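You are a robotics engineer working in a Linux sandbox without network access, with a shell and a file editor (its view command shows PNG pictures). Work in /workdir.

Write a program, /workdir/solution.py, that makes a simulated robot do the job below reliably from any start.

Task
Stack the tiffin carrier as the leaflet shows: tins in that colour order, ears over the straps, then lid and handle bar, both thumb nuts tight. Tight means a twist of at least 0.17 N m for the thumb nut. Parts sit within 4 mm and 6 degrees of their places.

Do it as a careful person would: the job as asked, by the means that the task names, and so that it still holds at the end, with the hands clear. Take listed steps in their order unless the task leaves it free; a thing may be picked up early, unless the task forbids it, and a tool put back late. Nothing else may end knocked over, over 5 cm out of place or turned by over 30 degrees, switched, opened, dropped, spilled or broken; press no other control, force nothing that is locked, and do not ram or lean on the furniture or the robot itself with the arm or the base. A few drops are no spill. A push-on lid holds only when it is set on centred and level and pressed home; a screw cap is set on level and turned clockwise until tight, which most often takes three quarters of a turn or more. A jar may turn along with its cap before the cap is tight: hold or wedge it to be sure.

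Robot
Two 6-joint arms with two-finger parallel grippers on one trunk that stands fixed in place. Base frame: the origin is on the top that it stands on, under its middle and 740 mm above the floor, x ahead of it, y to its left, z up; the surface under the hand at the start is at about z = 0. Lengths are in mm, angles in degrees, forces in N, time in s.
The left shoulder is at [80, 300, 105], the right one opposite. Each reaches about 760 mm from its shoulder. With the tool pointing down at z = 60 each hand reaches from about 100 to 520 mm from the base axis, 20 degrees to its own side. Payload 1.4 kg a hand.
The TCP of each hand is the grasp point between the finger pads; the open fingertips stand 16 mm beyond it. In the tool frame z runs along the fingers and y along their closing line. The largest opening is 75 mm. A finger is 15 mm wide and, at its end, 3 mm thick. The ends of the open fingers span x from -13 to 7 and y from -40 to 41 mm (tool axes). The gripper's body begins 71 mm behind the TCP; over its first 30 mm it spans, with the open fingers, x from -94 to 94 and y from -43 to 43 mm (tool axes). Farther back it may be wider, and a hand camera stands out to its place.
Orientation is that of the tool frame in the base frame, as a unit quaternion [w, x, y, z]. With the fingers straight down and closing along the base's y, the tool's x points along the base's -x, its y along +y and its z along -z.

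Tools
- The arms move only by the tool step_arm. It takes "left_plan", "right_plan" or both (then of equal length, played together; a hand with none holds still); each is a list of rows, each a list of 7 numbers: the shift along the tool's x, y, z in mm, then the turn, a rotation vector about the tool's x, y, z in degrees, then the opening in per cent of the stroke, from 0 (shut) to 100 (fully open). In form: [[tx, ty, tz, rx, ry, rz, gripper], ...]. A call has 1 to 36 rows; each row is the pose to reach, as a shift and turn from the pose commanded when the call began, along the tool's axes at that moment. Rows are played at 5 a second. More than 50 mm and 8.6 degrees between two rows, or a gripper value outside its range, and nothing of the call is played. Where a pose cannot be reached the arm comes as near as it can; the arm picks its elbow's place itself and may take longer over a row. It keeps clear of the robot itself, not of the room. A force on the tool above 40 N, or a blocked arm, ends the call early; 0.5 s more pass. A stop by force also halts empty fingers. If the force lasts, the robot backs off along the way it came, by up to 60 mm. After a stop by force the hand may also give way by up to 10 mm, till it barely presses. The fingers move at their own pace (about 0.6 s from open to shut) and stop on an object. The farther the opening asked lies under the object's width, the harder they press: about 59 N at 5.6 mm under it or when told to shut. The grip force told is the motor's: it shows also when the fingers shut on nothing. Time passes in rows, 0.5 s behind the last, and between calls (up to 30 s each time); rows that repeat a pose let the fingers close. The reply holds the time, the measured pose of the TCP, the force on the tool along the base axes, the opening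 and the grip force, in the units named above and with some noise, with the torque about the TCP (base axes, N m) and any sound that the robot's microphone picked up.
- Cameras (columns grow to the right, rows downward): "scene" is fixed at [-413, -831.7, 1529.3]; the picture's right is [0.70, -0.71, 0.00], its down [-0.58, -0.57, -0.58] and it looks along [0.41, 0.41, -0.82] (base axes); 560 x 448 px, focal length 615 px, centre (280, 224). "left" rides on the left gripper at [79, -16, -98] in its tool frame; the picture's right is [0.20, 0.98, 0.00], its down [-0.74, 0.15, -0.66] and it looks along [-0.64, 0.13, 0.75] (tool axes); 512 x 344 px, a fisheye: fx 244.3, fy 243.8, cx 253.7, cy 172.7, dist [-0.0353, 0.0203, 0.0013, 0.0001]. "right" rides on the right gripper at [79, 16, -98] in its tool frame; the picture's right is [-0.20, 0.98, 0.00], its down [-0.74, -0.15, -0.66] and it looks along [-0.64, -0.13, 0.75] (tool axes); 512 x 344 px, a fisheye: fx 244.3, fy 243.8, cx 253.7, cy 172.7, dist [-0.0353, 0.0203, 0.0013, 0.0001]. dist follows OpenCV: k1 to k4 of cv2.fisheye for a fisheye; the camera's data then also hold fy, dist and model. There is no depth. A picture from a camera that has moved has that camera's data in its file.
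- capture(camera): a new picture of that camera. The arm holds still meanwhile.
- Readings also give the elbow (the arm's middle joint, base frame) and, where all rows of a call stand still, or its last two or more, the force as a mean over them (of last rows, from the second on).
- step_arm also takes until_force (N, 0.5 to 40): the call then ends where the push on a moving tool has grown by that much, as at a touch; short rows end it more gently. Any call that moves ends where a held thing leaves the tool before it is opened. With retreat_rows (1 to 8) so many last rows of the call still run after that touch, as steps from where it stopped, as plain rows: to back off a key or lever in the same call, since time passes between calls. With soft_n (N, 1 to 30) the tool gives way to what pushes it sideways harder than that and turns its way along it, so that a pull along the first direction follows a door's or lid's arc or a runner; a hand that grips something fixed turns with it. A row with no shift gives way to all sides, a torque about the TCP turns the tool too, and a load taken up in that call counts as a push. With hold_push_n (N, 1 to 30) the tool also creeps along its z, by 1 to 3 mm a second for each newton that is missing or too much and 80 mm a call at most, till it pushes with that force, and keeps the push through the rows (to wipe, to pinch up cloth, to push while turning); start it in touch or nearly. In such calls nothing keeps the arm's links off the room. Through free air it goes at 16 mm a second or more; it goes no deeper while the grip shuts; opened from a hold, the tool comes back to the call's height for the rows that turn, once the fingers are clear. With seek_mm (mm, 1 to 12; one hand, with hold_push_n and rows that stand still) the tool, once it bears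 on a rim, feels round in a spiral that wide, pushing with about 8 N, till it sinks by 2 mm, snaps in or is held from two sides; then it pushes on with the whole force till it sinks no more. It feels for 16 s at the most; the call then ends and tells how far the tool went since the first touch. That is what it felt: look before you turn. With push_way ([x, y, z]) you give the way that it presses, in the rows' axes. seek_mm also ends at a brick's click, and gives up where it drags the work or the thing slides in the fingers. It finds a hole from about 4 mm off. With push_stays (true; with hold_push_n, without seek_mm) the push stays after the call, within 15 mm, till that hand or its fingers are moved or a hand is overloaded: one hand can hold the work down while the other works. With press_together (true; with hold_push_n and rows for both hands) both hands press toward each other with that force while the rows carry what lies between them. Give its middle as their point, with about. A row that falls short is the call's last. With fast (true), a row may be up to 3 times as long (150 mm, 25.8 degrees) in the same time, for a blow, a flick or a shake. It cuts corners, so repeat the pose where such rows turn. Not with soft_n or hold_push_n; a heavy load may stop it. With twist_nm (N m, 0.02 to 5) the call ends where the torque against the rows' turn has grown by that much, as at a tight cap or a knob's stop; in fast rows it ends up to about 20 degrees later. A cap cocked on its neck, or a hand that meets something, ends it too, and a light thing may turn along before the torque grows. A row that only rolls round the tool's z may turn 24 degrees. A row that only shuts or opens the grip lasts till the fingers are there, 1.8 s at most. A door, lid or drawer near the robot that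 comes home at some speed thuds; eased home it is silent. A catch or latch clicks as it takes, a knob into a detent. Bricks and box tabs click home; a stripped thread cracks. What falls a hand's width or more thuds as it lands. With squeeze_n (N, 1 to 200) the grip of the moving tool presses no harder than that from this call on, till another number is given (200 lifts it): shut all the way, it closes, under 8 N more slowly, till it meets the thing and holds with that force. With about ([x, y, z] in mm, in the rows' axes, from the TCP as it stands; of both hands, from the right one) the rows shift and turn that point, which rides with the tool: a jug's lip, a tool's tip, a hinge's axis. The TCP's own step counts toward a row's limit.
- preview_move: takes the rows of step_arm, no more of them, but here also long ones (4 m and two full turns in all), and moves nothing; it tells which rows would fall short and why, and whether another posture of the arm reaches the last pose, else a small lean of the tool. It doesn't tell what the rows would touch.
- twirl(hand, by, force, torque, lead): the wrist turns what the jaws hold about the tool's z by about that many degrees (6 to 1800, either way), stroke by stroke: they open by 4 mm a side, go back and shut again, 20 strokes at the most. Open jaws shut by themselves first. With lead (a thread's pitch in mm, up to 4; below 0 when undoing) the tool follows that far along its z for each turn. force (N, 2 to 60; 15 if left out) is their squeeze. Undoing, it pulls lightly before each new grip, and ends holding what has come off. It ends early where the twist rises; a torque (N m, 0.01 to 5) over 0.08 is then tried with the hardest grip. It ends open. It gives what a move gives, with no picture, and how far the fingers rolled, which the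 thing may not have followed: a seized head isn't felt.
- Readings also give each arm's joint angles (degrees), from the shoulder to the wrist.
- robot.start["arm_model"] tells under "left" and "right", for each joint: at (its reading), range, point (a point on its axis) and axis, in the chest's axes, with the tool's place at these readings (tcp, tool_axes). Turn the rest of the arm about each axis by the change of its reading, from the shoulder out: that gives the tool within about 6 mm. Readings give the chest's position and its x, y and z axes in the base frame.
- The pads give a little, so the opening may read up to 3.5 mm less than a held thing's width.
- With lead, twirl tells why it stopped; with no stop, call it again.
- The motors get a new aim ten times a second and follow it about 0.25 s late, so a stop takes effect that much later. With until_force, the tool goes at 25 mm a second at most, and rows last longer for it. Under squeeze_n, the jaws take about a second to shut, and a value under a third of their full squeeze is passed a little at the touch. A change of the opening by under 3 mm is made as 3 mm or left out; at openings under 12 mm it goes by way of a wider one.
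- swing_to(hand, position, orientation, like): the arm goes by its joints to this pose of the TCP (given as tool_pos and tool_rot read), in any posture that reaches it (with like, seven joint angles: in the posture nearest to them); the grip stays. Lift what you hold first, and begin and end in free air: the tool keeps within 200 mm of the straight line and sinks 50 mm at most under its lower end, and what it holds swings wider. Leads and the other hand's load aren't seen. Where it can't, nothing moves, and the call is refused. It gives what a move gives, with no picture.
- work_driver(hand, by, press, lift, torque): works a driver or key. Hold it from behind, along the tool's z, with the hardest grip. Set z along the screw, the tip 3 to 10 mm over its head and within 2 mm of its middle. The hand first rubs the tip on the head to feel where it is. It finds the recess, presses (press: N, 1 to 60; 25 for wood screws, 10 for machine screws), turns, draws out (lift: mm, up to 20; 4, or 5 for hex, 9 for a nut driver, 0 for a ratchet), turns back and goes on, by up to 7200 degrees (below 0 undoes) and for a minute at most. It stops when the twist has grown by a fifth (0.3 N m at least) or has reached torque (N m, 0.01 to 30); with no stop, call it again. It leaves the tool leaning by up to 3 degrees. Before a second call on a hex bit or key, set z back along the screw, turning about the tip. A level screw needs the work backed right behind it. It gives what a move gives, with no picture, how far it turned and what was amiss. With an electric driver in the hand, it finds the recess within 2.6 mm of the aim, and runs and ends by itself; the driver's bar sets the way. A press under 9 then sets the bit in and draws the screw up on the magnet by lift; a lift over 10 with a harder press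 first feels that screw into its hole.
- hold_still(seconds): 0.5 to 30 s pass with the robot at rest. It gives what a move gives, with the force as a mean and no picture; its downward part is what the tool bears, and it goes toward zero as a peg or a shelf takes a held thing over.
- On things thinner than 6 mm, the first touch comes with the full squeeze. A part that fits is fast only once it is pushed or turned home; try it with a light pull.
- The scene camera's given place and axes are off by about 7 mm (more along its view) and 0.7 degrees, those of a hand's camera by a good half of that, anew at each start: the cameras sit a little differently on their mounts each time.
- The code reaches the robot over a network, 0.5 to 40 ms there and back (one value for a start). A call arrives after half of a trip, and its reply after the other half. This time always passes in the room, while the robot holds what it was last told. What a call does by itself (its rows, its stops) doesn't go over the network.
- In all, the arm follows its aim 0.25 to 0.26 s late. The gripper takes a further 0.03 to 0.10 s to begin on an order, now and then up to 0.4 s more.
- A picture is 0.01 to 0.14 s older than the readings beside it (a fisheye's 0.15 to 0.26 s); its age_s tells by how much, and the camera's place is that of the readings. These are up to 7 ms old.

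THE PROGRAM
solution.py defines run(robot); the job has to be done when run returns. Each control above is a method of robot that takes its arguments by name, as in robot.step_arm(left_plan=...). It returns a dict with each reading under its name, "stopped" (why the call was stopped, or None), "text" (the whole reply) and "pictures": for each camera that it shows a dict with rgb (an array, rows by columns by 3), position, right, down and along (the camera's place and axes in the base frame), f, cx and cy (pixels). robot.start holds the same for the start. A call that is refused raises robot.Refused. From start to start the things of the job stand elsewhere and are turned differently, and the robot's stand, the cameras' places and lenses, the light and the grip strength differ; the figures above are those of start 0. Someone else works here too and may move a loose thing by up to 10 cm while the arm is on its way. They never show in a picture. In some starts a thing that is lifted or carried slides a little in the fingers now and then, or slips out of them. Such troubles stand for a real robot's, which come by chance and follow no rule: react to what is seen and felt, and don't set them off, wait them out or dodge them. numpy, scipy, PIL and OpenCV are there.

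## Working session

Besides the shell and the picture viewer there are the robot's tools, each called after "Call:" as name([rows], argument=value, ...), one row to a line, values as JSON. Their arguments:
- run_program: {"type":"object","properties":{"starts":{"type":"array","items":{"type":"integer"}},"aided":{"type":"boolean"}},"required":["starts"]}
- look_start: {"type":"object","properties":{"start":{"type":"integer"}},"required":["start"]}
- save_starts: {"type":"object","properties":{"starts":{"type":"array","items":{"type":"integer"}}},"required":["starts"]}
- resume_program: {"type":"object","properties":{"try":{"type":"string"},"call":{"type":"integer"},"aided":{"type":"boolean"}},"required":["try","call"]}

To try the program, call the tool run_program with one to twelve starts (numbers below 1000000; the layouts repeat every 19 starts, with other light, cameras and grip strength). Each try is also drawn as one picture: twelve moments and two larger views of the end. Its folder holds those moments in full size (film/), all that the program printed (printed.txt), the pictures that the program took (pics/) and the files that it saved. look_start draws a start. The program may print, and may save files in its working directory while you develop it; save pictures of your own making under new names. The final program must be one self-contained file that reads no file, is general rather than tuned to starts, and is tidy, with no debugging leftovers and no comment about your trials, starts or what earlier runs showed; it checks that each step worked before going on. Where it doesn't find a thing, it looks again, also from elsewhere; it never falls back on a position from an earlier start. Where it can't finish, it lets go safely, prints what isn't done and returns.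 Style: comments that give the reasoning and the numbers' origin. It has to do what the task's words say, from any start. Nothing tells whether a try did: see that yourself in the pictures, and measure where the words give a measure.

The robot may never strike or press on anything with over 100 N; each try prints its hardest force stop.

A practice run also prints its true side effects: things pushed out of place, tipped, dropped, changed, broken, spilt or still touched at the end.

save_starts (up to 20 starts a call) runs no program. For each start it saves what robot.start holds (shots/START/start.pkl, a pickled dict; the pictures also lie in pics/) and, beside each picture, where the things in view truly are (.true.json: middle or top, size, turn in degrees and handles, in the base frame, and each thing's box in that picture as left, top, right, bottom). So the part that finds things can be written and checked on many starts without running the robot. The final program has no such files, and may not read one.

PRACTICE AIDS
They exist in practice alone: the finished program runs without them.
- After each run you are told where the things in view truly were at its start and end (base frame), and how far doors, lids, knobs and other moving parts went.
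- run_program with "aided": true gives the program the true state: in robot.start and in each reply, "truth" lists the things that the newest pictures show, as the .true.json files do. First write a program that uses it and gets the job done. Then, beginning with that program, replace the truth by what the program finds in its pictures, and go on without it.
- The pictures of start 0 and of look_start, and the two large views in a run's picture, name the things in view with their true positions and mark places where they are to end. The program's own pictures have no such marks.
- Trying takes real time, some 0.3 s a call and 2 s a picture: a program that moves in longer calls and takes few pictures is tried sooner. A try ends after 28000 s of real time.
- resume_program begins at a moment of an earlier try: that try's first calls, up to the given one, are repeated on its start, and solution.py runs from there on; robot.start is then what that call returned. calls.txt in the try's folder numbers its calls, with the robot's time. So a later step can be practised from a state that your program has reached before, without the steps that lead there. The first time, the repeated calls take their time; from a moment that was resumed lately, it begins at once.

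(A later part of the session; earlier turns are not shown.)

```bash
        path = self.route(arm, goal, max(arm.width, opening or 0))
        if path is None:
            raise Setback("there is no clear way for the %s arm" % arm.hand)
        if not arm.follow(path, opening=opening):
            raise Setback("the %s arm stopped on its way (%s)" % (arm.hand, arm.reply["stopped"] or "out of reach"))

    def park(self, arm):
        """High up and turned outward, where the other arm has the table to itself."""
        outward = 35 * np.sign(arm.chain.base[1])
        goal = arm.posture(pose(tool_axes(outward, 45), arm.chain.base + 290 * flat(outward) + 300 * UP))
        if np.abs(goal - arm.q).max() > 10:
            self.travel(arm, goal)

    def vantages(self, arm, points, near, far, steepness=35.0, without=()):
        """Postures, with open fingers, from which the camera sees all these points; the nearest ones first."""
        count, points = 12000, np.atleast_2d(points)
        axes = tool_axes(*CHANCE.uniform([-180, -35, -35], [180, 60, 35], (count, 3)).T)
        # The line of sight in the camera's frame: within 25 degrees of the middle, on the side away from the hand.
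        rays = unit(np.c_[CHANCE.uniform([-0.45, -0.45], [0.45, 0.1], (count, 2)), np.ones(count)])
        ahead = apply(arm.camera.T, rays * CHANCE.uniform(near, far, (count, 1)))
        tools = pose(axes, points.mean(0) - (axes @ ahead[..., None])[..., 0])
        q, cameras = arm.posture(tools), tools @ arm.camera.T
        good = (arm.chain.margin(q) > 4) & (np.abs(q[:, 4]) < 60) & (np.abs(q[:, 0]) < 100)
        good &= unit(cameras[:, :3, 3] - points.mean(0))[:, 2] > np.sin(np.radians(steepness))
        good &= arm.lens.shows(arm.lens.pixels(apply(inv(cameras), points))).all(1)
        solids = self.world.solids(without)
        for i in sorted(np.flatnonzero(good), key=lambda i: np.abs(q[i] - arm.q).max()):
            eye = cameras[i, :3, 3]
            if not any(solid.hides(eye, points, 0).any() for solid in solids):
                yield q[i], eye

    def view(self, arm, points, near, far, earlier=(), **options):
        """Go to where the camera sees these points, well apart from the earlier viewpoints, and look."""
        middle = np.atleast_2d(points).mean(0)
        for least in (40, 20, 0):
            for q, eye in self.vantages(arm, points, near, far, **options):
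                fresh = all(unit(eye - middle) @ unit(old - middle) < np.cos(np.radians(least)) for old in earlier)
                if fresh and self.room(arm, q[None], OPEN, floor=30)[0] > 22 and self.route(arm, q, OPEN) is not None:
                    self.travel(arm, q, OPEN)
                    return self.world.look(arm)
        return {}
E
cat > dev/harness.py <<'E'


# ================================================================ development harness (not in the final program)
import pickle, time, os, io, sys, traceback

SHAPES = dict(FRAME=FRAME, TIN=TIN, LID=LID, BAR=BAR, NUT=NUT, LEAFLET=LEAFLET)
TRUE_NAMES = {TIN: 'tiffin tin', FRAME: 'tiffin carrier frame', LID: 'tiffin lid', BAR: 'handle bar', NUT: 'thumb nut', LEAFLET: 'tiffin carrier leaflet'}
np.set_printoptions(precision=2, suppress=True, linewidth=200, floatmode='fixed')
DEV = dict(n=0, clock=0.0, out='.', log=None, truth={}, overlay=True)


def say(*a):
    if DEV['log'] is None:
        DEV['log'] = open(DEV['out'] + '/dev.txt', 'w')
    print('%d %.0fs' % (DEV['n'], DEV['clock']), *a, file=DEV['log'], flush=True)


class Recorder:
    def __init__(self, robot):
        self.robot, self.start, self.Refused = robot, robot.start, robot.Refused
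        self.file = open('calls.pkl', 'wb')
        self.put('start', {}, robot.start)

    def put(self, name, kw, r):
        r = dict(r)
        r['pictures'] = {k: {**p, 'rgb': cv2.imencode('.png', np.asarray(p['rgb']))[1]} for k, p in r.get('pictures', {}).items()}
        pickle.dump((name, kw, r), self.file); self.file.flush()

    def __getattr__(self, name):
        def call(**kw):
            DEV['n'] += 1
            try:
                r = getattr(self.robot, name)(**kw)
            except self.Refused as e:
                self.put(name, kw, {'refused': str(e)}); say('REFUSED', name, e)
                raise
            self.put(name, kw, r); noted(name, r)
            return r
        return call


KNOWN_KEYS = ('tool_pos', 'tool_rot', 'contact_force', 'torque', 'gripper_width', 'finger_force', 'joint angles', 'elbow', 'chest', 'clock', 'text', 'pictures', 'truth', 'taken', 'joints allow')


def noted(name, r):
    DEV['clock'] = r.get('clock', DEV['clock'])
    extra = {k: v for k, v in r.items() if v is not None and not any(w in k for w in KNOWN_KEYS)}
    if extra: say('NOTE', name, extra)
    if name == 'capture': DEV['truth'] = r.get('truth') or []


def overlay(world, view, seen, s=2):
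    im = cv2.resize(np.clip(view.rgb[..., ::-1], 0, 255).astype(np.uint8), None, fx=s, fy=s, interpolation=cv2.INTER_CUBIC)
    def put(uv, col):
        for u in np.round((uv + .5) * s - .5).astype(int):
            if 0 <= u[0] < im.shape[1] and 0 <= u[1] < im.shape[0]: cv2.circle(im, tuple(map(int, u)), 1, col, -1)
    for p in world.known():
        if p in seen:
            uv = view.project(apply(p.place(), seen[p].rows[:, :3])); put(uv[seen[p].found], (255, 255, 0)); put(uv[~seen[p].found], (0, 0, 255))
        else:
            put(in_view(view, p.shape, p.place(), world.solids([p]))[1], (255, 0, 255))
    return im[::-1, ::-1].copy()


_look = World.look


def dev_look(self, arm, *a, **k):
    t = time.process_time()
    seen = _look(self, arm, *a, **k)
    say('look', arm.hand[0], '%.1f' % (time.process_time() - t), ' '.join('%s%d:%.2f/%d/%.0f%s' % (p.name.split()[-1][:3], self.parts.index(p), s.share, s.count, s.surprise, 'M' * int(getattr(s, 'moved', 0))) for p, s in seen.items()))
    if DEV['overlay']:
        os.makedirs(DEV['out'] + '/ov', exist_ok=True)
        cv2.imwrite(DEV['out'] + '/ov/%04d.jpg' % DEV['n'], overlay(self, self.view, seen), [cv2.IMWRITE_JPEG_QUALITY, 88])
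    if DEV.get('hook'): DEV['hook'](self, arm, seen)
    return seen


World.look = dev_look


class Saver(pickle.Pickler):
    def persistent_id(self, o):
        if isinstance(o, Shape): return next(k for k, v in SHAPES.items() if v is o)
        if isinstance(o, type) and globals().get(o.__name__) is o and o.__module__ == __name__: return o.__name__
        if type(o).__name__ in ('Recorder', 'Replayer'): return 'ROBOT'


class Loader(pickle.Unpickler):
    def persistent_load(self, k):
        return DEV['robot'] if k == 'ROBOT' else globals()[k]


def checkpoint(job, label):
    say('CHECKPOINT', label)
    os.makedirs(DEV['out'] + '/ck', exist_ok=True)
    with open(DEV['out'] + '/ck/%d.pkl' % DEV['n'], 'wb') as f: Saver(f).dump((job, CHANCE.bit_generator.state))


def restore(path, robot):
    DEV['robot'] = robot
    job, CHANCE.bit_generator.state = Loader(open(path, 'rb')).load()
    DEV['n'] = int(os.path.basename(path)[:-4])
    return job


def report(world):
    for a in world.arms: say(a.hand, 'stand', gap(pose(None, a.chain.base), a.parent.T), 'off', a.offset, 'bend', a.bend, 'cam', a.camera.T[:3, 3], '+-', np.sqrt(world.spread.diagonal()[a.camera.at][:3]), 'fr', a.friction)
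    for p in world.parts:
        say(p.name, None if p.T is None else (p.middle().round(1).tolist(), round(heading(p.place()[:3, 0]), 1), round(float(tilt(p.place())), 1)))
E
cat > dev/y1.py <<'E'

def run(robot):
    robot = Recorder(robot)
    W = World(robot); P = Planner(W); R, L = W.arms
    for arm in W.arms:
        arm.regain_step()
        T = arm.place()
        arm.glide(pose(tool_axes(0, 40), T[:3, 3] + [-20, 0, 150]), 30)
    P.park(L)
    for arm, spots in ((R, [(340, -150), (330, -330), (230, -330), (330, -200), (330, 20)]), (L, [(330, 100), (380, 250), (250, 60), (350, -40)])):
        eyes = []
        for s in spots:
            P.view(arm, [*s, 20], 280, 380, eyes[-1:], steepness=45); eyes.append(arm.camera.middle())
        for k in range(4):
            big = sorted([p for p in W.known() if p.shape in (TIN, FRAME)], key=lambda p: apart(p.middle(), arm.chain.base))
            p = big[k % 2]
            P.view(arm, p.middle() + 50 * UP, 170, 260, eyes[-3:], steepness=25); eyes.append(arm.camera.middle())
        if arm is L:
            for t in robot.start['truth']:
                if t['name'] == 'thumb nut':
                    eyes = []
                    for k in range(3):
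                        P.view(arm, t['centre'], 150, 200, eyes, steepness=45, without=W.nuts); eyes.append(arm.camera.middle())
        P.park(arm)
    report(W)
E
cat > dev/build.sh <<'E'
#!/bin/sh
# usage: dev/build.sh [extra dev files]; without arguments builds the final program
cd /workdir
if [ $# -eq 0 ]; then cat src/*.py > solution.py; else cat src/*.py dev/harness.py "$@" > solution.py; fi
python3 -m py_compile solution.py && wc -l solution.py
E
chmod +x dev/build.sh
cat > dev/fake.py <<'E'
# a kinematic stand-in for the robot, to catch crashes before a real try
class Fake:
    class Refused(Exception): pass
    def __init__(s,n):
        s.start=pickle.load(open(f'/workdir/shots/{n}/start.pkl','rb')); s.T={h:read_pose(s.start,h) for h in('left','right')}; s.w={h:75 for h in s.T}; s.t=0
        T={}
        for f in glob.glob(f'/workdir/shots/{n}/pics/*.true.json'):
            for t in json.load(open(f))['things']: T[(t['name'],*t['centre'])]=t
        s.start['truth']=list(T.values())
    def r(s):
        r=dict(s.start,stopped=None,clock=s.t,pictures={})
        for h,T in s.T.items():
            x,y,z,w=Rotation.from_matrix(T[:3,:3]).as_quat(); r[h+'_tool_pos']=T[:3,3].tolist(); r[h+'_tool_rot']=[w,x,y,z]; r[h+'_gripper_width']=s.w[h]
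        return r
    def hold_still(s,seconds): s.t+=seconds; return s.r()
    def capture(s,camera): return dict(pictures={camera:dict(s.start['pictures'][camera],rgb=np.zeros((344,512,3),np.uint8))})
    def swing_to(s,hand,position,orientation,like=None):
        s.T[hand]=read_pose({hand+'_tool_pos':position,hand+'_tool_rot':orientation},hand); return s.r()
    def step_arm(s,**k):
        for h in s.T:
            if h+'_plan' in k:
                p=np.array(k[h+'_plan']); assert len(p)<=36 and np.isfinite(p).all()
                N=nudge(np.vstack([np.zeros(6),p[:,:6]])); g=gap(N[:-1],N[1:]); m=3 if k.get('fast') else 1
                assert np.linalg.norm(g[:,:3],axis=1).max()<=50*m and np.linalg.norm(g[:,3:],axis=1).max()<=8.6*m
                s.T[h]=s.T[h]@N[-1]; s.w[h]=p[-1,6]*.75; s.t+=len(p)*.2+.5
        return s.r()
E
export OMP_NUM_THREADS=1 OPENBLAS_NUM_THREADS=1; dev/build.sh dev/y1.py; mkdir -p /tmp/w; cd /tmp/w; time python3 - <<'E'
exec(open('/workdir/dev/lib.py').read()); exec(open('/workdir/dev/harness.py').read()); exec(open('/workdir/dev/fake.py').read()); exec(open('/workdir/dev/y1.py').read().replace('range(4)','range(0)'))
run(Fake(1))
E
cat dev.txt | head -30
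```

```text
1444 solution.py
1 0s NOTE swing_to {'arm_model': {'left': {'at': [0.51, 25.07, 0.0, 76.92, 78.06, 89.44, 0.67], 'range': [[-148.0, 173.0], [-88.0, 118.0], [0.0, 0.0], [2.0, 175.0], [-88.0, 88.0], [2.0, 178.0], [-118.0, 118.0]], 'point': [[60.0, 300.0, -40.9], [80.0, 299.8, 0.0], [80.0, 299.8, 0.0], [191.9, 298.8, 239.2], [444.0, 296.5, 247.0], [483.4, 296.2, 172.9], [443.9, 296.2, 137.7]], 'axis': [[0.0, 0.0, -1.0], [0.009, 1.0, 0.0], [0.0, 0.0, 0.0], [0.009, 1.0, 0.0], [0.009, 1.0, 0.0], [1.0, -0.009, -0.0008], [0.0009, 0.0098, 1.0]], 'slides': [False, False, False, False, False, False, False], 'tcp': [399.8, 294.8, 6.7], 'tool_axes': [[-1.0, -0.0027, 0.0009], [-0.0027, 0.9999, -0.0098], [-0.0009, -0.0098, -1.0]]}, 'right': {'at': [0.49, 25.98, 0.0, 73.63, 81.7, 89.5, 0.79], 'range': [[-148.0, 173.0], [-88.0, 118.0], [0.0, 0.0], [2.0, 175.0], [-88.0, 88.0], [2.0, 178.0], [-118.0, 118.0]], 'point': [[60.0, -300.0, -40.9], [80.0, -299.8, 0.0], [80.0, -299.8, 0.0], [195.6, -298.8, 237.4], [447.2, -296.7, 255.6], [485.0, -296.4, 180.7], [444.7, -296.4, 146.3]], 'axis': [[0.0, 0.0, 1.0], [-0.0085, 1.0, 0.0], [0.0, 0.0, 0.0], [-0.0085, 1.0, 0.0], [-0.0085, 1.0, 0.0], [-0.9997, -0.0085, 0.0228], [-0.0229, 0.0085, -0.9997]], 'slides': [False, False, False, False, False, False, False], 'tcp': [397.7, -295.1, 16.4], 'tool_axes': [[-0.9997, 0.0053, 0.023], [0.0055, 1.0, 0.0083], [-0.0229, 0.0085, -0.9997]]}}}
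2 3s NOTE step_arm {'arm_model': {'left': {'at': [0.51, 25.07, 0.0, 76.92, 78.06, 89.44, 0.67], 'range': [[-148.0, 173.0], [-88.0, 118.0], [0.0, 0.0], [2.0, 175.0], [-88.0, 88.0], [2.0, 178.0], [-118.0, 118.0]], 'point': [[60.0, 300.0, -40.9], [80.0, 299.8, 0.0], [80.0, 299.8, 0.0], [191.9, 298.8, 239.2], [444.0, 296.5, 247.0], [483.4, 296.2, 172.9], [443.9, 296.2, 137.7]], 'axis': [[0.0, 0.0, -1.0], [0.009, 1.0, 0.0], [0.0, 0.0, 0.0], [0.009, 1.0, 0.0], [0.009, 1.0, 0.0], [1.0, -0.009, -0.0008], [0.0009, 0.0098, 1.0]], 'slides': [False, False, False, False, False, False, False], 'tcp': [399.8, 294.8, 6.7], 'tool_axes': [[-1.0, -0.0027, 0.0009], [-0.0027, 0.9999, -0.0098], [-0.0009, -0.0098, -1.0]]}, 'right': {'at': [0.49, 25.98, 0.0, 73.63, 81.7, 89.5, 0.79], 'range': [[-148.0, 173.0], [-88.0, 118.0], [0.0, 0.0], [2.0, 175.0], [-88.0, 88.0], [2.0, 178.0], [-118.0, 118.0]], 'point': [[60.0, -300.0, -40.9], [80.0, -299.8, 0.0], [80.0, -299.8, 0.0], [195.6, -298.8, 237.4], [447.2, -296.7, 255.6], [485.0, -296.4, 180.7], [444.7, -296.4, 146.3]], 'axis': [[0.0, 0.0, 1.0], [-0.0085, 1.0, 0.0], [0.0, 0.0, 0.0], [-0.0085, 1.0, 0.0], [-0.0085, 1.0, 0.0], [-0.9997, -0.0085, 0.0228], [-0.0229, 0.0085, -0.9997]], 'slides': [False, False, False, False, False, False, False], 'tcp': [397.7, -295.1, 16.4], 'tool_axes': [[-0.9997, 0.0053, 0.023], [0.0055, 1.0, 0.0083], [-0.0229, 0.0085, -0.9997]]}}}
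3 3s NOTE swing_to {'arm_model': {'left': {'at': [0.51, 25.07, 0.0, 76.92, 78.06, 89.44, 0.67], 'range': [[-148.0, 173.0], [-88.0, 118.0], [0.0, 0.0], [2.0, 175.0], [-88.0, 88.0], [2.0, 178.0], [-118.0, 118.0]], 'point': [[60.0, 300.0, -40.9], [80.0, 299.8, 0.0], [80.0, 299.8, 0.0], [191.9, 298.8, 239.2], [444.0, 296.5, 247.0], [483.4, 296.2, 172.9], [443.9, 296.2, 137.7]], 'axis': [[0.0, 0.0, -1.0], [0.009, 1.0, 0.0], [0.0, 0.0, 0.0], [0.009, 1.0, 0.0], [0.009, 1.0, 0.0], [1.0, -0.009, -0.0008], [0.0009, 0.0098, 1.0]], 'slides': [False, False, False, False, False, False, False], 'tcp': [399.8, 294.8, 6.7], 'tool_axes': [[-1.0, -0.0027, 0.0009], [-0.0027, 0.9999, -0.0098], [-0.0009, -0.0098, -1.0]]}, 'right': {'at': [0.49, 25.98, 0.0, 73.63, 81.7, 89.5, 0.79], 'range': [[-148.0, 173.0], [-88.0, 118.0], [0.0, 0.0], [2.0, 175.0], [-88.0, 88.0], [2.0, 178.0], [-118.0, 118.0]], 'point': [[60.0, -300.0, -40.9], [80.0, -299.8, 0.0], [80.0, -299.8, 0.0], [195.6, -298.8, 237.4], [447.2, -296.7, 255.6], [485.0, -296.4, 180.7], [444.7, -296.4, 146.3]], 'axis': [[0.0, 0.0, 1.0], [-0.0085, 1.0, 0.0], [0.0, 0.0, 0.0], [-0.0085, 1.0, 0.0], [-0.0085, 1.0, 0.0], [-0.9997, -0.0085, 0.0228], [-0.0229, 0.0085, -0.9997]], 'slides': [False, False, False, False, False, False, False], 'tcp': [397.7, -295.1, 16.4], 'tool_axes': [[-0.9997, 0.0053, 0.023], [0.0055, 1.0, 0.0083], [-0.0229, 0.0085, -0.9997]]}}}
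4 5s NOTE step_arm {'arm_model': {'left': {'at': [0.51, 25.07, 0.0, 76.92, 78.06, 89.44, 0.67], 'range': [[-148.0, 173.0], [-88.0, 118.0], [0.0, 0.0], [2.0, 175.0], [-88.0, 88.0], [2.0, 178.0], [-118.0, 118.0]], 'point': [[60.0, 300.0, -40.9], [80.0, 299.8, 0.0], [80.0, 299.8, 0.0], [191.9, 298.8, 239.2], [444.0, 296.5, 247.0], [483.4, 296.2, 172.9], [443.9, 296.2, 137.7]], 'axis': [[0.0, 0.0, -1.0], [0.009, 1.0, 0.0], [0.0, 0.0, 0.0], [0.009, 1.0, 0.0], [0.009, 1.0, 0.0], [1.0, -0.009, -0.0008], [0.0009, 0.0098, 1.0]], 'slides': [False, False, False, False, False, False, False], 'tcp': [399.8, 294.8, 6.7], 'tool_axes': [[-1.0, -0.0027, 0.0009], [-0.0027, 0.9999, -0.0098], [-0.0009, -0.0098, -1.0]]}, 'right': {'at': [0.49, 25.98, 0.0, 73.63, 81.7, 89.5, 0.79], 'range': [[-148.0, 173.0], [-88.0, 118.0], [0.0, 0.0], [2.0, 175.0], [-88.0, 88.0], [2.0, 178.0], [-118.0, 118.0]], 'point': [[60.0, -300.0, -40.9], [80.0, -299.8, 0.0], [80.0, -299.8, 0.0], [195.6, -298.8, 237.4], [447.2, -296.7, 255.6], [485.0, -296.4, 180.7], [444.7, -296.4, 146.3]], 'axis': [[0.0, 0.0, 1.0], [-0.0085, 1.0, 0.0], [0.0, 0.0, 0.0], [-0.0085, 1.0, 0.0], [-0.0085, 1.0, 0.0], [-0.9997, -0.0085, 0.0228], [-0.0229, 0.0085, -0.9997]], 'slides': [False, False, False, False, False, False, False], 'tcp': [397.7, -295.1, 16.4], 'tool_axes': [[-0.9997, 0.0053, 0.023], [0.0055, 1.0, 0.0083], [-0.0229, 0.0085, -0.9997]]}}}
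5 7s NOTE step_arm {'arm_model': {'left': {'at': [0.51, 25.07, 0.0, 76.92, 78.06, 89.44, 0.67], 'range': [[-148.0, 173.0], [-88.0, 118.0], [0.0, 0.0], [2.0, 175.0], [-88.0, 88.0], [2.0, 178.0], [-118.0, 118.0]], 'point': [[60.0, 300.0, -40.9], [80.0, 299.8, 0.0], [80.0, 299.8, 0.0], [191.9, 298.8, 239.2], [444.0, 296.5, 247.0], [483.4, 296.2, 172.9], [443.9, 296.2, 137.7]], 'axis': [[0.0, 0.0, -1.0], [0.009, 1.0, 0.0], [0.0, 0.0, 0.0], [0.009, 1.0, 0.0], [0.009, 1.0, 0.0], [1.0, -0.009, -0.0008], [0.0009, 0.0098, 1.0]], 'slides': [False, False, False, False, False, False, False], 'tcp': [399.8, 294.8, 6.7], 'tool_axes': [[-1.0, -0.0027, 0.0009], [-0.0027, 0.9999, -0.0098], [-0.0009, -0.0098, -1.0]]}, 'right': {'at': [0.49, 25.98, 0.0, 73.63, 81.7, 89.5, 0.79], 'range': [[-148.0, 173.0], [-88.0, 118.0], [0.0, 0.0], [2.0, 175.0], [-88.0, 88.0], [2.0, 178.0], [-118.0, 118.0]], 'point': [[60.0, -300.0, -40.9], [80.0, -299.8, 0.0], [80.0, -299.8, 0.0], [195.6, -298.8, 237.4], [447.2, -296.7, 255.6], [485.0, -296.4, 180.7], [444.7, -296.4, 146.3]], 'axis': [[0.0, 0.0, 1.0], [-0.0085, 1.0, 0.0], [0.0, 0.0, 0.0], [-0.0085, 1.0, 0.0], [-0.0085, 1.0, 0.0], [-0.9997, -0.0085, 0.0228], [-0.0229, 0.0085, -0.9997]], 'slides': [False, False, False, False, False, False, False], 'tcp': [397.7, -295.1, 16.4], 'tool_axes': [[-0.9997, 0.0053, 0.023], [0.0055, 1.0, 0.0083], [-0.0229, 0.0085, -0.9997]]}}}
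6 9s NOTE step_arm {'arm_model': {'left': {'at': [0.51, 25.07, 0.0, 76.92, 78.06, 89.44, 0.67], 'range': [[-148.0, 173.0], [-88.0, 118.0], [0.0, 0.0], [2.0, 175.0], [-88.0, 88.0], [2.0, 178.0], [-118.0, 118.0]], 'point': [[60.0, 300.0, -40.9], [80.0, 299.8, 0.0], [80.0, 299.8, 0.0], [191.9, 298.8, 239.2], [444.0, 296.5, 247.0], [483.4, 296.2, 172.9], [443.9, 296.2, 137.7]], 'axis': [[0.0, 0.0, -1.0], [0.009, 1.0, 0.0], [0.0, 0.0, 0.0], [0.009, 1.0, 0.0], [0.009, 1.0, 0.0], [1.0, -0.009, -0.0008], [0.0009, 0.0098, 1.0]], 'slides': [False, False, False, False, False, False, False], 'tcp': [399.8, 294.8, 6.7], 'tool_axes': [[-1.0, -0.0027, 0.0009], [-0.0027, 0.9999, -0.0098], [-0.0009, -0.0098, -1.0]]}, 'right': {'at': [0.49, 25.98, 0.0, 73.63, 81.7, 89.5, 0.79], 'range': [[-148.0, 173.0], [-88.0, 118.0], [0.0, 0.0], [2.0, 175.0], [-88.0, 88.0], [2.0, 178.0], [-118.0, 118.0]], 'point': [[60.0, -300.0, -40.9], [80.0, -299.8, 0.0], [80.0, -299.8, 0.0], [195.6, -298.8, 237.4], [447.2, -296.7, 255.6], [485.0, -296.4, 180.7], [444.7, -296.4, 146.3]], 'axis': [[0.0, 0.0, 1.0], [-0.0085, 1.0, 0.0], [0.0, 0.0, 0.0], [-0.0085, 1.0, 0.0], [-0.0085, 1.0, 0.0], [-0.9997, -0.0085, 0.0228], [-0.0229, 0.0085, -0.9997]], 'slides': [False, False, False, False, False, False, False], 'tcp': [397.7, -295.1, 16.4], 'tool_axes': [[-0.9997, 0.0053, 0.023], [0.0055, 1.0, 0.0083], [-0.0229, 0.0085, -0.9997]]}}}
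7 10s NOTE hold_still {'arm_model': {'left': {'at': [0.51, 25.07, 0.0, 76.92, 78.06, 89.44, 0.67], 'range': [[-148.0, 173.0], [-88.0, 118.0], [0.0, 0.0], [2.0, 175.0], [-88.0, 88.0], [2.0, 178.0], [-118.0, 118.0]], 'point': [[60.0, 300.0, -40.9], [80.0, 299.8, 0.0], [80.0, 299.8, 0.0], [191.9, 298.8, 239.2], [444.0, 296.5, 247.0], [483.4, 296.2, 172.9], [443.9, 296.2, 137.7]], 'axis': [[0.0, 0.0, -1.0], [0.009, 1.0, 0.0], [0.0, 0.0, 0.0], [0.009, 1.0, 0.0], [0.009, 1.0, 0.0], [1.0, -0.009, -0.0008], [0.0009, 0.0098, 1.0]], 'slides': [False, False, False, False, False, False, False], 'tcp': [399.8, 294.8, 6.7], 'tool_axes': [[-1.0, -0.0027, 0.0009], [-0.0027, 0.9999, -0.0098], [-0.0009, -0.0098, -1.0]]}, 'right': {'at': [0.49, 25.98, 0.0, 73.63, 81.7, 89.5, 0.79], 'range': [[-148.0, 173.0], [-88.0, 118.0], [0.0, 0.0], [2.0, 175.0], [-88.0, 88.0], [2.0, 178.0], [-118.0, 118.0]], 'point': [[60.0, -300.0, -40.9], [80.0, -299.8, 0.0], [80.0, -299.8, 0.0], [195.6, -298.8, 237.4], [447.2, -296.7, 255.6], [485.0, -296.4, 180.7], [444.7, -296.4, 146.3]], 'axis': [[0.0, 0.0, 1.0], [-0.0085, 1.0, 0.0], [0.0, 0.0, 0.0], [-0.0085, 1.0, 0.0], [-0.0085, 1.0, 0.0], [-0.9997, -0.0085, 0.0228], [-0.0229, 0.0085, -0.9997]], 'slides': [False, False, False, False, False, False, False], 'tcp': [397.7, -295.1, 16.4], 'tool_axes': [[-0.9997, 0.0053, 0.023], [0.0055, 1.0, 0.0083], [-0.0229, 0.0085, -0.9997]]}}}
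8 10s look r 2.2 
9 15s NOTE step_arm {'arm_model': {'left': {'at': [0.51, 25.07, 0.0, 76.92, 78.06, 89.44, 0.67], 'range': [[-148.0, 173.0], [-88.0, 118.0], [0.0, 0.0], [2.0, 175.0], [-88.0, 88.0], [2.0, 178.0], [-118.0, 118.0]], 'point': [[60.0, 300.0, -40.9], [80.0, 299.8, 0.0], [80.0, 299.8, 0.0], [191.9, 298.8, 239.2], [444.0, 296.5, 247.0], [483.4, 296.2, 172.9], [443.9, 296.2, 137.7]], 'axis': [[0.0, 0.0, -1.0], [0.009, 1.0, 0.0], [0.0, 0.0, 0.0], [0.009, 1.0, 0.0], [0.009, 1.0, 0.0], [1.0, -0.009, -0.0008], [0.0009, 0.0098, 1.0]], 'slides': [False, False, False, False, False, False, False], 'tcp': [399.8, 294.8, 6.7], 'tool_axes': [[-1.0, -0.0027, 0.0009], [-0.0027, 0.9999, -0.0098], [-0.0009, -0.0098, -1.0]]}, 'right': {'at': [0.49, 25.98, 0.0, 73.63, 81.7, 89.5, 0.79], 'range': [[-148.0, 173.0], [-88.0, 118.0], [0.0, 0.0], [2.0, 175.0], [-88.0, 88.0], [2.0, 178.0], [-118.0, 118.0]], 'point': [[60.0, -300.0, -40.9], [80.0, -299.8, 0.0], [80.0, -299.8, 0.0], [195.6, -298.8, 237.4], [447.2, -296.7, 255.6], [485.0, -296.4, 180.7], [444.7, -296.4, 146.3]], 'axis': [[0.0, 0.0, 1.0], [-0.0085, 1.0, 0.0], [0.0, 0.0, 0.0], [-0.0085, 1.0, 0.0], [-0.0085, 1.0, 0.0], [-0.9997, -0.0085, 0.0228], [-0.0229, 0.0085, -0.9997]], 'slides': [False, False, False, False, False, False, False], 'tcp': [397.7, -295.1, 16.4], 'tool_axes': [[-0.9997, 0.0053, 0.023], [0.0055, 1.0, 0.0083], [-0.0229, 0.0085, -0.9997]]}}}
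10 15s NOTE hold_still {'arm_model': {'left': {'at': [0.51, 25.07, 0.0, 76.92, 78.06, 89.44, 0.67], 'range': [[-148.0, 173.0], [-88.0, 118.0], [0.0, 0.0], [2.0, 175.0], [-88.0, 88.0], [2.0, 178.0], [-118.0, 118.0]], 'point': [[60.0, 300.0, -40.9], [80.0, 299.8, 0.0], [80.0, 299.8, 0.0], [191.9, 298.8, 239.2], [444.0, 296.5, 247.0], [483.4, 296.2, 172.9], [443.9, 296.2, 137.7]], 'axis': [[0.0, 0.0, -1.0], [0.009, 1.0, 0.0], [0.0, 0.0, 0.0], [0.009, 1.0, 0.0], [0.009, 1.0, 0.0], [1.0, -0.009, -0.0008], [0.0009, 0.0098, 1.0]], 'slides': [False, False, False, False, False, False, False], 'tcp': [399.8, 294.8, 6.7], 'tool_axes': [[-1.0, -0.0027, 0.0009], [-0.0027, 0.9999, -0.0098], [-0.0009, -0.0098, -1.0]]}, 'right': {'at': [0.49, 25.98, 0.0, 73.63, 81.7, 89.5, 0.79], 'range': [[-148.0, 173.0], [-88.0, 118.0], [0.0, 0.0], [2.0, 175.0], [-88.0, 88.0], [2.0, 178.0], [-118.0, 118.0]], 'point': [[60.0, -300.0, -40.9], [80.0, -299.8, 0.0], [80.0, -299.8, 0.0], [195.6, -298.8, 237.4], [447.2, -296.7, 255.6], [485.0, -296.4, 180.7], [444.7, -296.4, 146.3]], 'axis': [[0.0, 0.0, 1.0], [-0.0085, 1.0, 0.0], [0.0, 0.0, 0.0], [-0.0085, 1.0, 0.0], [-0.0085, 1.0, 0.0], [-0.9997, -0.0085, 0.0228], [-0.0229, 0.0085, -0.9997]], 'slides': [False, False, False, False, False, False, False], 'tcp': [397.7, -295.1, 16.4], 'tool_axes': [[-0.9997, 0.0053, 0.023], [0.0055, 1.0, 0.0083], [-0.0229, 0.0085, -0.9997]]}}}
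11 15s look r 1.6 
12 22s NOTE step_arm {'arm_model': {'left': {'at': [0.51, 25.07, 0.0, 76.92, 78.06, 89.44, 0.67], 'range': [[-148.0, 173.0], [-88.0, 118.0], [0.0, 0.0], [2.0, 175.0], [-88.0, 88.0], [2.0, 178.0], [-118.0, 118.0]], 'point': [[60.0, 300.0, -40.9], [80.0, 299.8, 0.0], [80.0, 299.8, 0.0], [191.9, 298.8, 239.2], [444.0, 296.5, 247.0], [483.4, 296.2, 172.9], [443.9, 296.2, 137.7]], 'axis': [[0.0, 0.0, -1.0], [0.009, 1.0, 0.0], [0.0, 0.0, 0.0], [0.009, 1.0, 0.0], [0.009, 1.0, 0.0], [1.0, -0.009, -0.0008], [0.0009, 0.0098, 1.0]], 'slides': [False, False, False, False, False, False, False], 'tcp': [399.8, 294.8, 6.7], 'tool_axes': [[-1.0, -0.0027, 0.0009], [-0.0027, 0.9999, -0.0098], [-0.0009, -0.0098, -1.0]]}, 'right': {'at': [0.49, 25.98, 0.0, 73.63, 81.7, 89.5, 0.79], 'range': [[-148.0, 173.0], [-88.0, 118.0], [0.0, 0.0], [2.0, 175.0], [-88.0, 88.0], [2.0, 178.0], [-118.0, 118.0]], 'point': [[60.0, -300.0, -40.9], [80.0, -299.8, 0.0], [80.0, -299.8, 0.0], [195.6, -298.8, 237.4], [447.2, -296.7, 255.6], [485.0, -296.4, 180.7], [444.7, -296.4, 146.3]], 'axis': [[0.0, 0.0, 1.0], [-0.0085, 1.0, 0.0], [0.0, 0.0, 0.0], [-0.0085, 1.0, 0.0], [-0.0085, 1.0, 0.0], [-0.9997, -0.0085, 0.0228], [-0.0229, 0.0085, -0.9997]], 'slides': [False, False, False, False, False, False, False], 'tcp': [397.7, -295.1, 16.4], 'tool_axes': [[-0.9997, 0.0053, 0.023], [0.0055, 1.0, 0.0083], [-0.0229, 0.0085, -0.9997]]}}}
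13 22s NOTE hold_still {'arm_model': {'left': {'at': [0.51, 25.07, 0.0, 76.92, 78.06, 89.44, 0.67], 'range': [[-148.0, 173.0], [-88.0, 118.0], [0.0, 0.0], [2.0, 175.0], [-88.0, 88.0], [2.0, 178.0], [-118.0, 118.0]], 'point': [[60.0, 300.0, -40.9], [80.0, 299.8, 0.0], [80.0, 299.8, 0.0], [191.9, 298.8, 239.2], [444.0, 296.5, 247.0], [483.4, 296.2, 172.9], [443.9, 296.2, 137.7]], 'axis': [[0.0, 0.0, -1.0], [0.009, 1.0, 0.0], [0.0, 0.0, 0.0], [0.009, 1.0, 0.0], [0.009, 1.0, 0.0], [1.0, -0.009, -0.0008], [0.0009, 0.0098, 1.0]], 'slides': [False, False, False, False, False, False, False], 'tcp': [399.8, 294.8, 6.7], 'tool_axes': [[-1.0, -0.0027, 0.0009], [-0.0027, 0.9999, -0.0098], [-0.0009, -0.0098, -1.0]]}, 'right': {'at': [0.49, 25.98, 0.0, 73.63, 81.7, 89.5, 0.79], 'range': [[-148.0, 173.0], [-88.0, 118.0], [0.0, 0.0], [2.0, 175.0], [-88.0, 88.0], [2.0, 178.0], [-118.0, 118.0]], 'point': [[60.0, -300.0, -40.9], [80.0, -299.8, 0.0], [80.0, -299.8, 0.0], [195.6, -298.8, 237.4], [447.2, -296.7, 255.6], [485.0, -296.4, 180.7], [444.7, -296.4, 146.3]], 'axis': [[0.0, 0.0, 1.0], [-0.0085, 1.0, 0.0], [0.0, 0.0, 0.0], [-0.0085, 1.0, 0.0], [-0.0085, 1.0, 0.0], [-0.9997, -0.0085, 0.0228], [-0.0229, 0.0085, -0.9997]], 'slides': [False, False, False, False, False, False, False], 'tcp': [397.7, -295.1, 16.4], 'tool_axes': [[-0.9997, 0.0053, 0.023], [0.0055, 1.0, 0.0083], [-0.0229, 0.0085, -0.9997]]}}}
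< truncated lines 15-16 >
..., [-0.0229, 0.0085, -0.9997]], 'slides': [False, False, False, False, False, False, False], 'tcp': [397.7, -295.1, 16.4], 'tool_axes': [[-0.9997, 0.0053, 0.023], [0.0055, 1.0, 0.0083], [-0.0229, 0.0085, -0.9997]]}}}
16 28s NOTE hold_still {'arm_model': {'left': {'at': [0.51, 25.07, 0.0, 76.92, 78.06, 89.44, 0.67], 'range': [[-148.0, 173.0], [-88.0, 118.0], [0.0, 0.0], [2.0, 175.0], [-88.0, 88.0], [2.0, 178.0], [-118.0, 118.0]], 'point': [[60.0, 300.0, -40.9], [80.0, 299.8, 0.0], [80.0, 299.8, 0.0], [191.9, 298.8, 239.2], [444.0, 296.5, 247.0], [483.4, 296.2, 172.9], [443.9, 296.2, 137.7]], 'axis': [[0.0, 0.0, -1.0], [0.009, 1.0, 0.0], [0.0, 0.0, 0.0], [0.009, 1.0, 0.0], [0.009, 1.0, 0.0], [1.0, -0.009, -0.0008], [0.0009, 0.0098, 1.0]], 'slides': [False, False, False, False, False, False, False], 'tcp': [399.8, 294.8, 6.7], 'tool_axes': [[-1.0, -0.0027, 0.0009], [-0.0027, 0.9999, -0.0098], [-0.0009, -0.0098, -1.0]]}, 'right': {'at': [0.49, 25.98, 0.0, 73.63, 81.7, 89.5, 0.79], 'range': [[-148.0, 173.0], [-88.0, 118.0], [0.0, 0.0], [2.0, 175.0], [-88.0, 88.0], [2.0, 178.0], [-118.0, 118.0]], 'point': [[60.0, -300.0, -40.9], [80.0, -299.8, 0.0], [80.0, -299.8, 0.0], [195.6, -298.8, 237.4], [447.2, -296.7, 255.6], [485.0, -296.4, 180.7], [444.7, -296.4, 146.3]], 'axis': [[0.0, 0.0, 1.0], [-0.0085, 1.0, 0.0], [0.0, 0.0, 0.0], [-0.0085, 1.0, 0.0], [-0.0085, 1.0, 0.0], [-0.9997, -0.0085, 0.0228], [-0.0229, 0.0085, -0.9997]], 'slides': [False, False, False, False, False, False, False], 'tcp': [397.7, -295.1, 16.4], 'tool_axes': [[-0.9997, 0.0053, 0.023], [0.0055, 1.0, 0.0083], [-0.0229, 0.0085, -0.9997]]}}}
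17 28s look r 1.6 
18 29s NOTE step_arm {'arm_model': {'left': {'at': [0.51, 25.07, 0.0, 76.92, 78.06, 89.44, 0.67], 'range': [[-148.0, 173.0], [-88.0, 118.0], [0.0, 0.0], [2.0, 175.0], [-88.0, 88.0], [2.0, 178.0], [-118.0, 118.0]], 'point': [[60.0, 300.0, -40.9], [80.0, 299.8, 0.0], [80.0, 299.8, 0.0], [191.9, 298.8, 239.2], [444.0, 296.5, 247.0], [483.4, 296.2, 172.9], [443.9, 296.2, 137.7]], 'axis': [[0.0, 0.0, -1.0], [0.009, 1.0, 0.0], [0.0, 0.0, 0.0], [0.009, 1.0, 0.0], [0.009, 1.0, 0.0], [1.0, -0.009, -0.0008], [0.0009, 0.0098, 1.0]], 'slides': [False, False, False, False, False, False, False], 'tcp': [399.8, 294.8, 6.7], 'tool_axes': [[-1.0, -0.0027, 0.0009], [-0.0027, 0.9999, -0.0098], [-0.0009, -0.0098, -1.0]]}, 'right': {'at': [0.49, 25.98, 0.0, 73.63, 81.7, 89.5, 0.79], 'range': [[-148.0, 173.0], [-88.0, 118.0], [0.0, 0.0], [2.0, 175.0], [-88.0, 88.0], [2.0, 178.0], [-118.0, 118.0]], 'point': [[60.0, -300.0, -40.9], [80.0, -299.8, 0.0], [80.0, -299.8, 0.0], [195.6, -298.8, 237.4], [447.2, -296.7, 255.6], [485.0, -296.4, 180.7], [444.7, -296.4, 146.3]], 'axis': [[0.0, 0.0, 1.0], [-0.0085, 1.0, 0.0], [0.0, 0.0, 0.0], [-0.0085, 1.0, 0.0], [-0.0085, 1.0, 0.0], [-0.9997, -0.0085, 0.0228], [-0.0229, 0.0085, -0.9997]], 'slides': [False, False, False, False, False, False, False], 'tcp': [397.7, -295.1, 16.4], 'tool_axes': [[-0.9997, 0.0053, 0.023], [0.0055, 1.0, 0.0083], [-0.0229, 0.0085, -0.9997]]}}}
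19 30s NOTE hold_still {'arm_model': {'left': {'at': [0.51, 25.07, 0.0, 76.92, 78.06, 89.44, 0.67], 'range': [[-148.0, 173.0], [-88.0, 118.0], [0.0, 0.0], [2.0, 175.0], [-88.0, 88.0], [2.0, 178.0], [-118.0, 118.0]], 'point': [[60.0, 300.0, -40.9], [80.0, 299.8, 0.0], [80.0, 299.8, 0.0], [191.9, 298.8, 239.2], [444.0, 296.5, 247.0], [483.4, 296.2, 172.9], [443.9, 296.2, 137.7]], 'axis': [[0.0, 0.0, -1.0], [0.009, 1.0, 0.0], [0.0, 0.0, 0.0], [0.009, 1.0, 0.0], [0.009, 1.0, 0.0], [1.0, -0.009, -0.0008], [0.0009, 0.0098, 1.0]], 'slides': [False, False, False, False, False, False, False], 'tcp': [399.8, 294.8, 6.7], 'tool_axes': [[-1.0, -0.0027, 0.0009], [-0.0027, 0.9999, -0.0098], [-0.0009, -0.0098, -1.0]]}, 'right': {'at': [0.49, 25.98, 0.0, 73.63, 81.7, 89.5, 0.79], 'range': [[-148.0, 173.0], [-88.0, 118.0], [0.0, 0.0], [2.0, 175.0], [-88.0, 88.0], [2.0, 178.0], [-118.0, 118.0]], 'point': [[60.0, -300.0, -40.9], [80.0, -299.8, 0.0], [80.0, -299.8, 0.0], [195.6, -298.8, 237.4], [447.2, -296.7, 255.6], [485.0, -296.4, 180.7], [444.7, -296.4, 146.3]], 'axis': [[0.0, 0.0, 1.0], [-0.0085, 1.0, 0.0], [0.0, 0.0, 0.0], [-0.0085, 1.0, 0.0], [-0.0085, 1.0, 0.0], [-0.9997, -0.0085, 0.0228], [-0.0229, 0.0085, -0.9997]], 'slides': [False, False, False, False, False, False, False], 'tcp': [397.7, -295.1, 16.4], 'tool_axes': [[-0.9997, 0.0053, 0.023], [0.0055, 1.0, 0.0083], [-0.0229, 0.0085, -0.9997]]}}}
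20 30s look r 1.6 
21 34s NOTE step_arm {'arm_model': {'left': {'at': [0.51, 25.07, 0.0, 76.92, 78.06, 89.44, 0.67], 'range': [[-148.0, 173.0], [-88.0, 118.0], [0.0, 0.0], [2.0, 175.0], [-88.0, 88.0], [2.0, 178.0], [-118.0, 118.0]], 'point': [[60.0, 300.0, -40.9], [80.0, 299.8, 0.0], [80.0, 299.8, 0.0], [191.9, 298.8, 239.2], [444.0, 296.5, 247.0], [483.4, 296.2, 172.9], [443.9, 296.2, 137.7]], 'axis': [[0.0, 0.0, -1.0], [0.009, 1.0, 0.0], [0.0, 0.0, 0.0], [0.009, 1.0, 0.0], [0.009, 1.0, 0.0], [1.0, -0.009, -0.0008], [0.0009, 0.0098, 1.0]], 'slides': [False, False, False, False, False, False, False], 'tcp': [399.8, 294.8, 6.7], 'tool_axes': [[-1.0, -0.0027, 0.0009], [-0.0027, 0.9999, -0.0098], [-0.0009, -0.0098, -1.0]]}, 'right': {'at': [0.49, 25.98, 0.0, 73.63, 81.7, 89.5, 0.79], 'range': [[-148.0, 173.0], [-88.0, 118.0], [0.0, 0.0], [2.0, 175.0], [-88.0, 88.0], [2.0, 178.0], [-118.0, 118.0]], 'point': [[60.0, -300.0, -40.9], [80.0, -299.8, 0.0], [80.0, -299.8, 0.0], [195.6, -298.8, 237.4], [447.2, -296.7, 255.6], [485.0, -296.4, 180.7], [444.7, -296.4, 146.3]], 'axis': [[0.0, 0.0, 1.0], [-0.0085, 1.0, 0.0], [0.0, 0.0, 0.0], [-0.0085, 1.0, 0.0], [-0.0085, 1.0, 0.0], [-0.9997, -0.0085, 0.0228], [-0.0229, 0.0085, -0.9997]], 'slides': [False, False, False, False, False, False, False], 'tcp': [397.7, -295.1, 16.4], 'tool_axes': [[-0.9997, 0.0053, 0.023], [0.0055, 1.0, 0.0083], [-0.0229, 0.0085, -0.9997]]}}}
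22 36s NOTE step_arm {'arm_model': {'left': {'at': [0.51, 25.07, 0.0, 76.92, 78.06, 89.44, 0.67], 'range': [[-148.0, 173.0], [-88.0, 118.0], [0.0, 0.0], [2.0, 175.0], [-88.0, 88.0], [2.0, 178.0], [-118.0, 118.0]], 'point': [[60.0, 300.0, -40.9], [80.0, 299.8, 0.0], [80.0, 299.8, 0.0], [191.9, 298.8, 239.2], [444.0, 296.5, 247.0], [483.4, 296.2, 172.9], [443.9, 296.2, 137.7]], 'axis': [[0.0, 0.0, -1.0], [0.009, 1.0, 0.0], [0.0, 0.0, 0.0], [0.009, 1.0, 0.0], [0.009, 1.0, 0.0], [1.0, -0.009, -0.0008], [0.0009, 0.0098, 1.0]], 'slides': [False, False, False, False, False, False, False], 'tcp': [399.8, 294.8, 6.7], 'tool_axes': [[-1.0, -0.0027, 0.0009], [-0.0027, 0.9999, -0.0098], [-0.0009, -0.0098, -1.0]]}, 'right': {'at': [0.49, 25.98, 0.0, 73.63, 81.7, 89.5, 0.79], 'range': [[-148.0, 173.0], [-88.0, 118.0], [0.0, 0.0], [2.0, 175.0], [-88.0, 88.0], [2.0, 178.0], [-118.0, 118.0]], 'point': [[60.0, -300.0, -40.9], [80.0, -299.8, 0.0], [80.0, -299.8, 0.0], [195.6, -298.8, 237.4], [447.2, -296.7, 255.6], [485.0, -296.4, 180.7], [444.7, -296.4, 146.3]], 'axis': [[0.0, 0.0, 1.0], [-0.0085, 1.0, 0.0], [0.0, 0.0, 0.0], [-0.0085, 1.0, 0.0], [-0.0085, 1.0, 0.0], [-0.9997, -0.0085, 0.0228], [-0.0229, 0.0085, -0.9997]], 'slides': [False, False, False, False, False, False, False], 'tcp': [397.7, -295.1, 16.4], 'tool_axes': [[-0.9997, 0.0053, 0.023], [0.0055, 1.0, 0.0083], [-0.0229, 0.0085, -0.9997]]}}}
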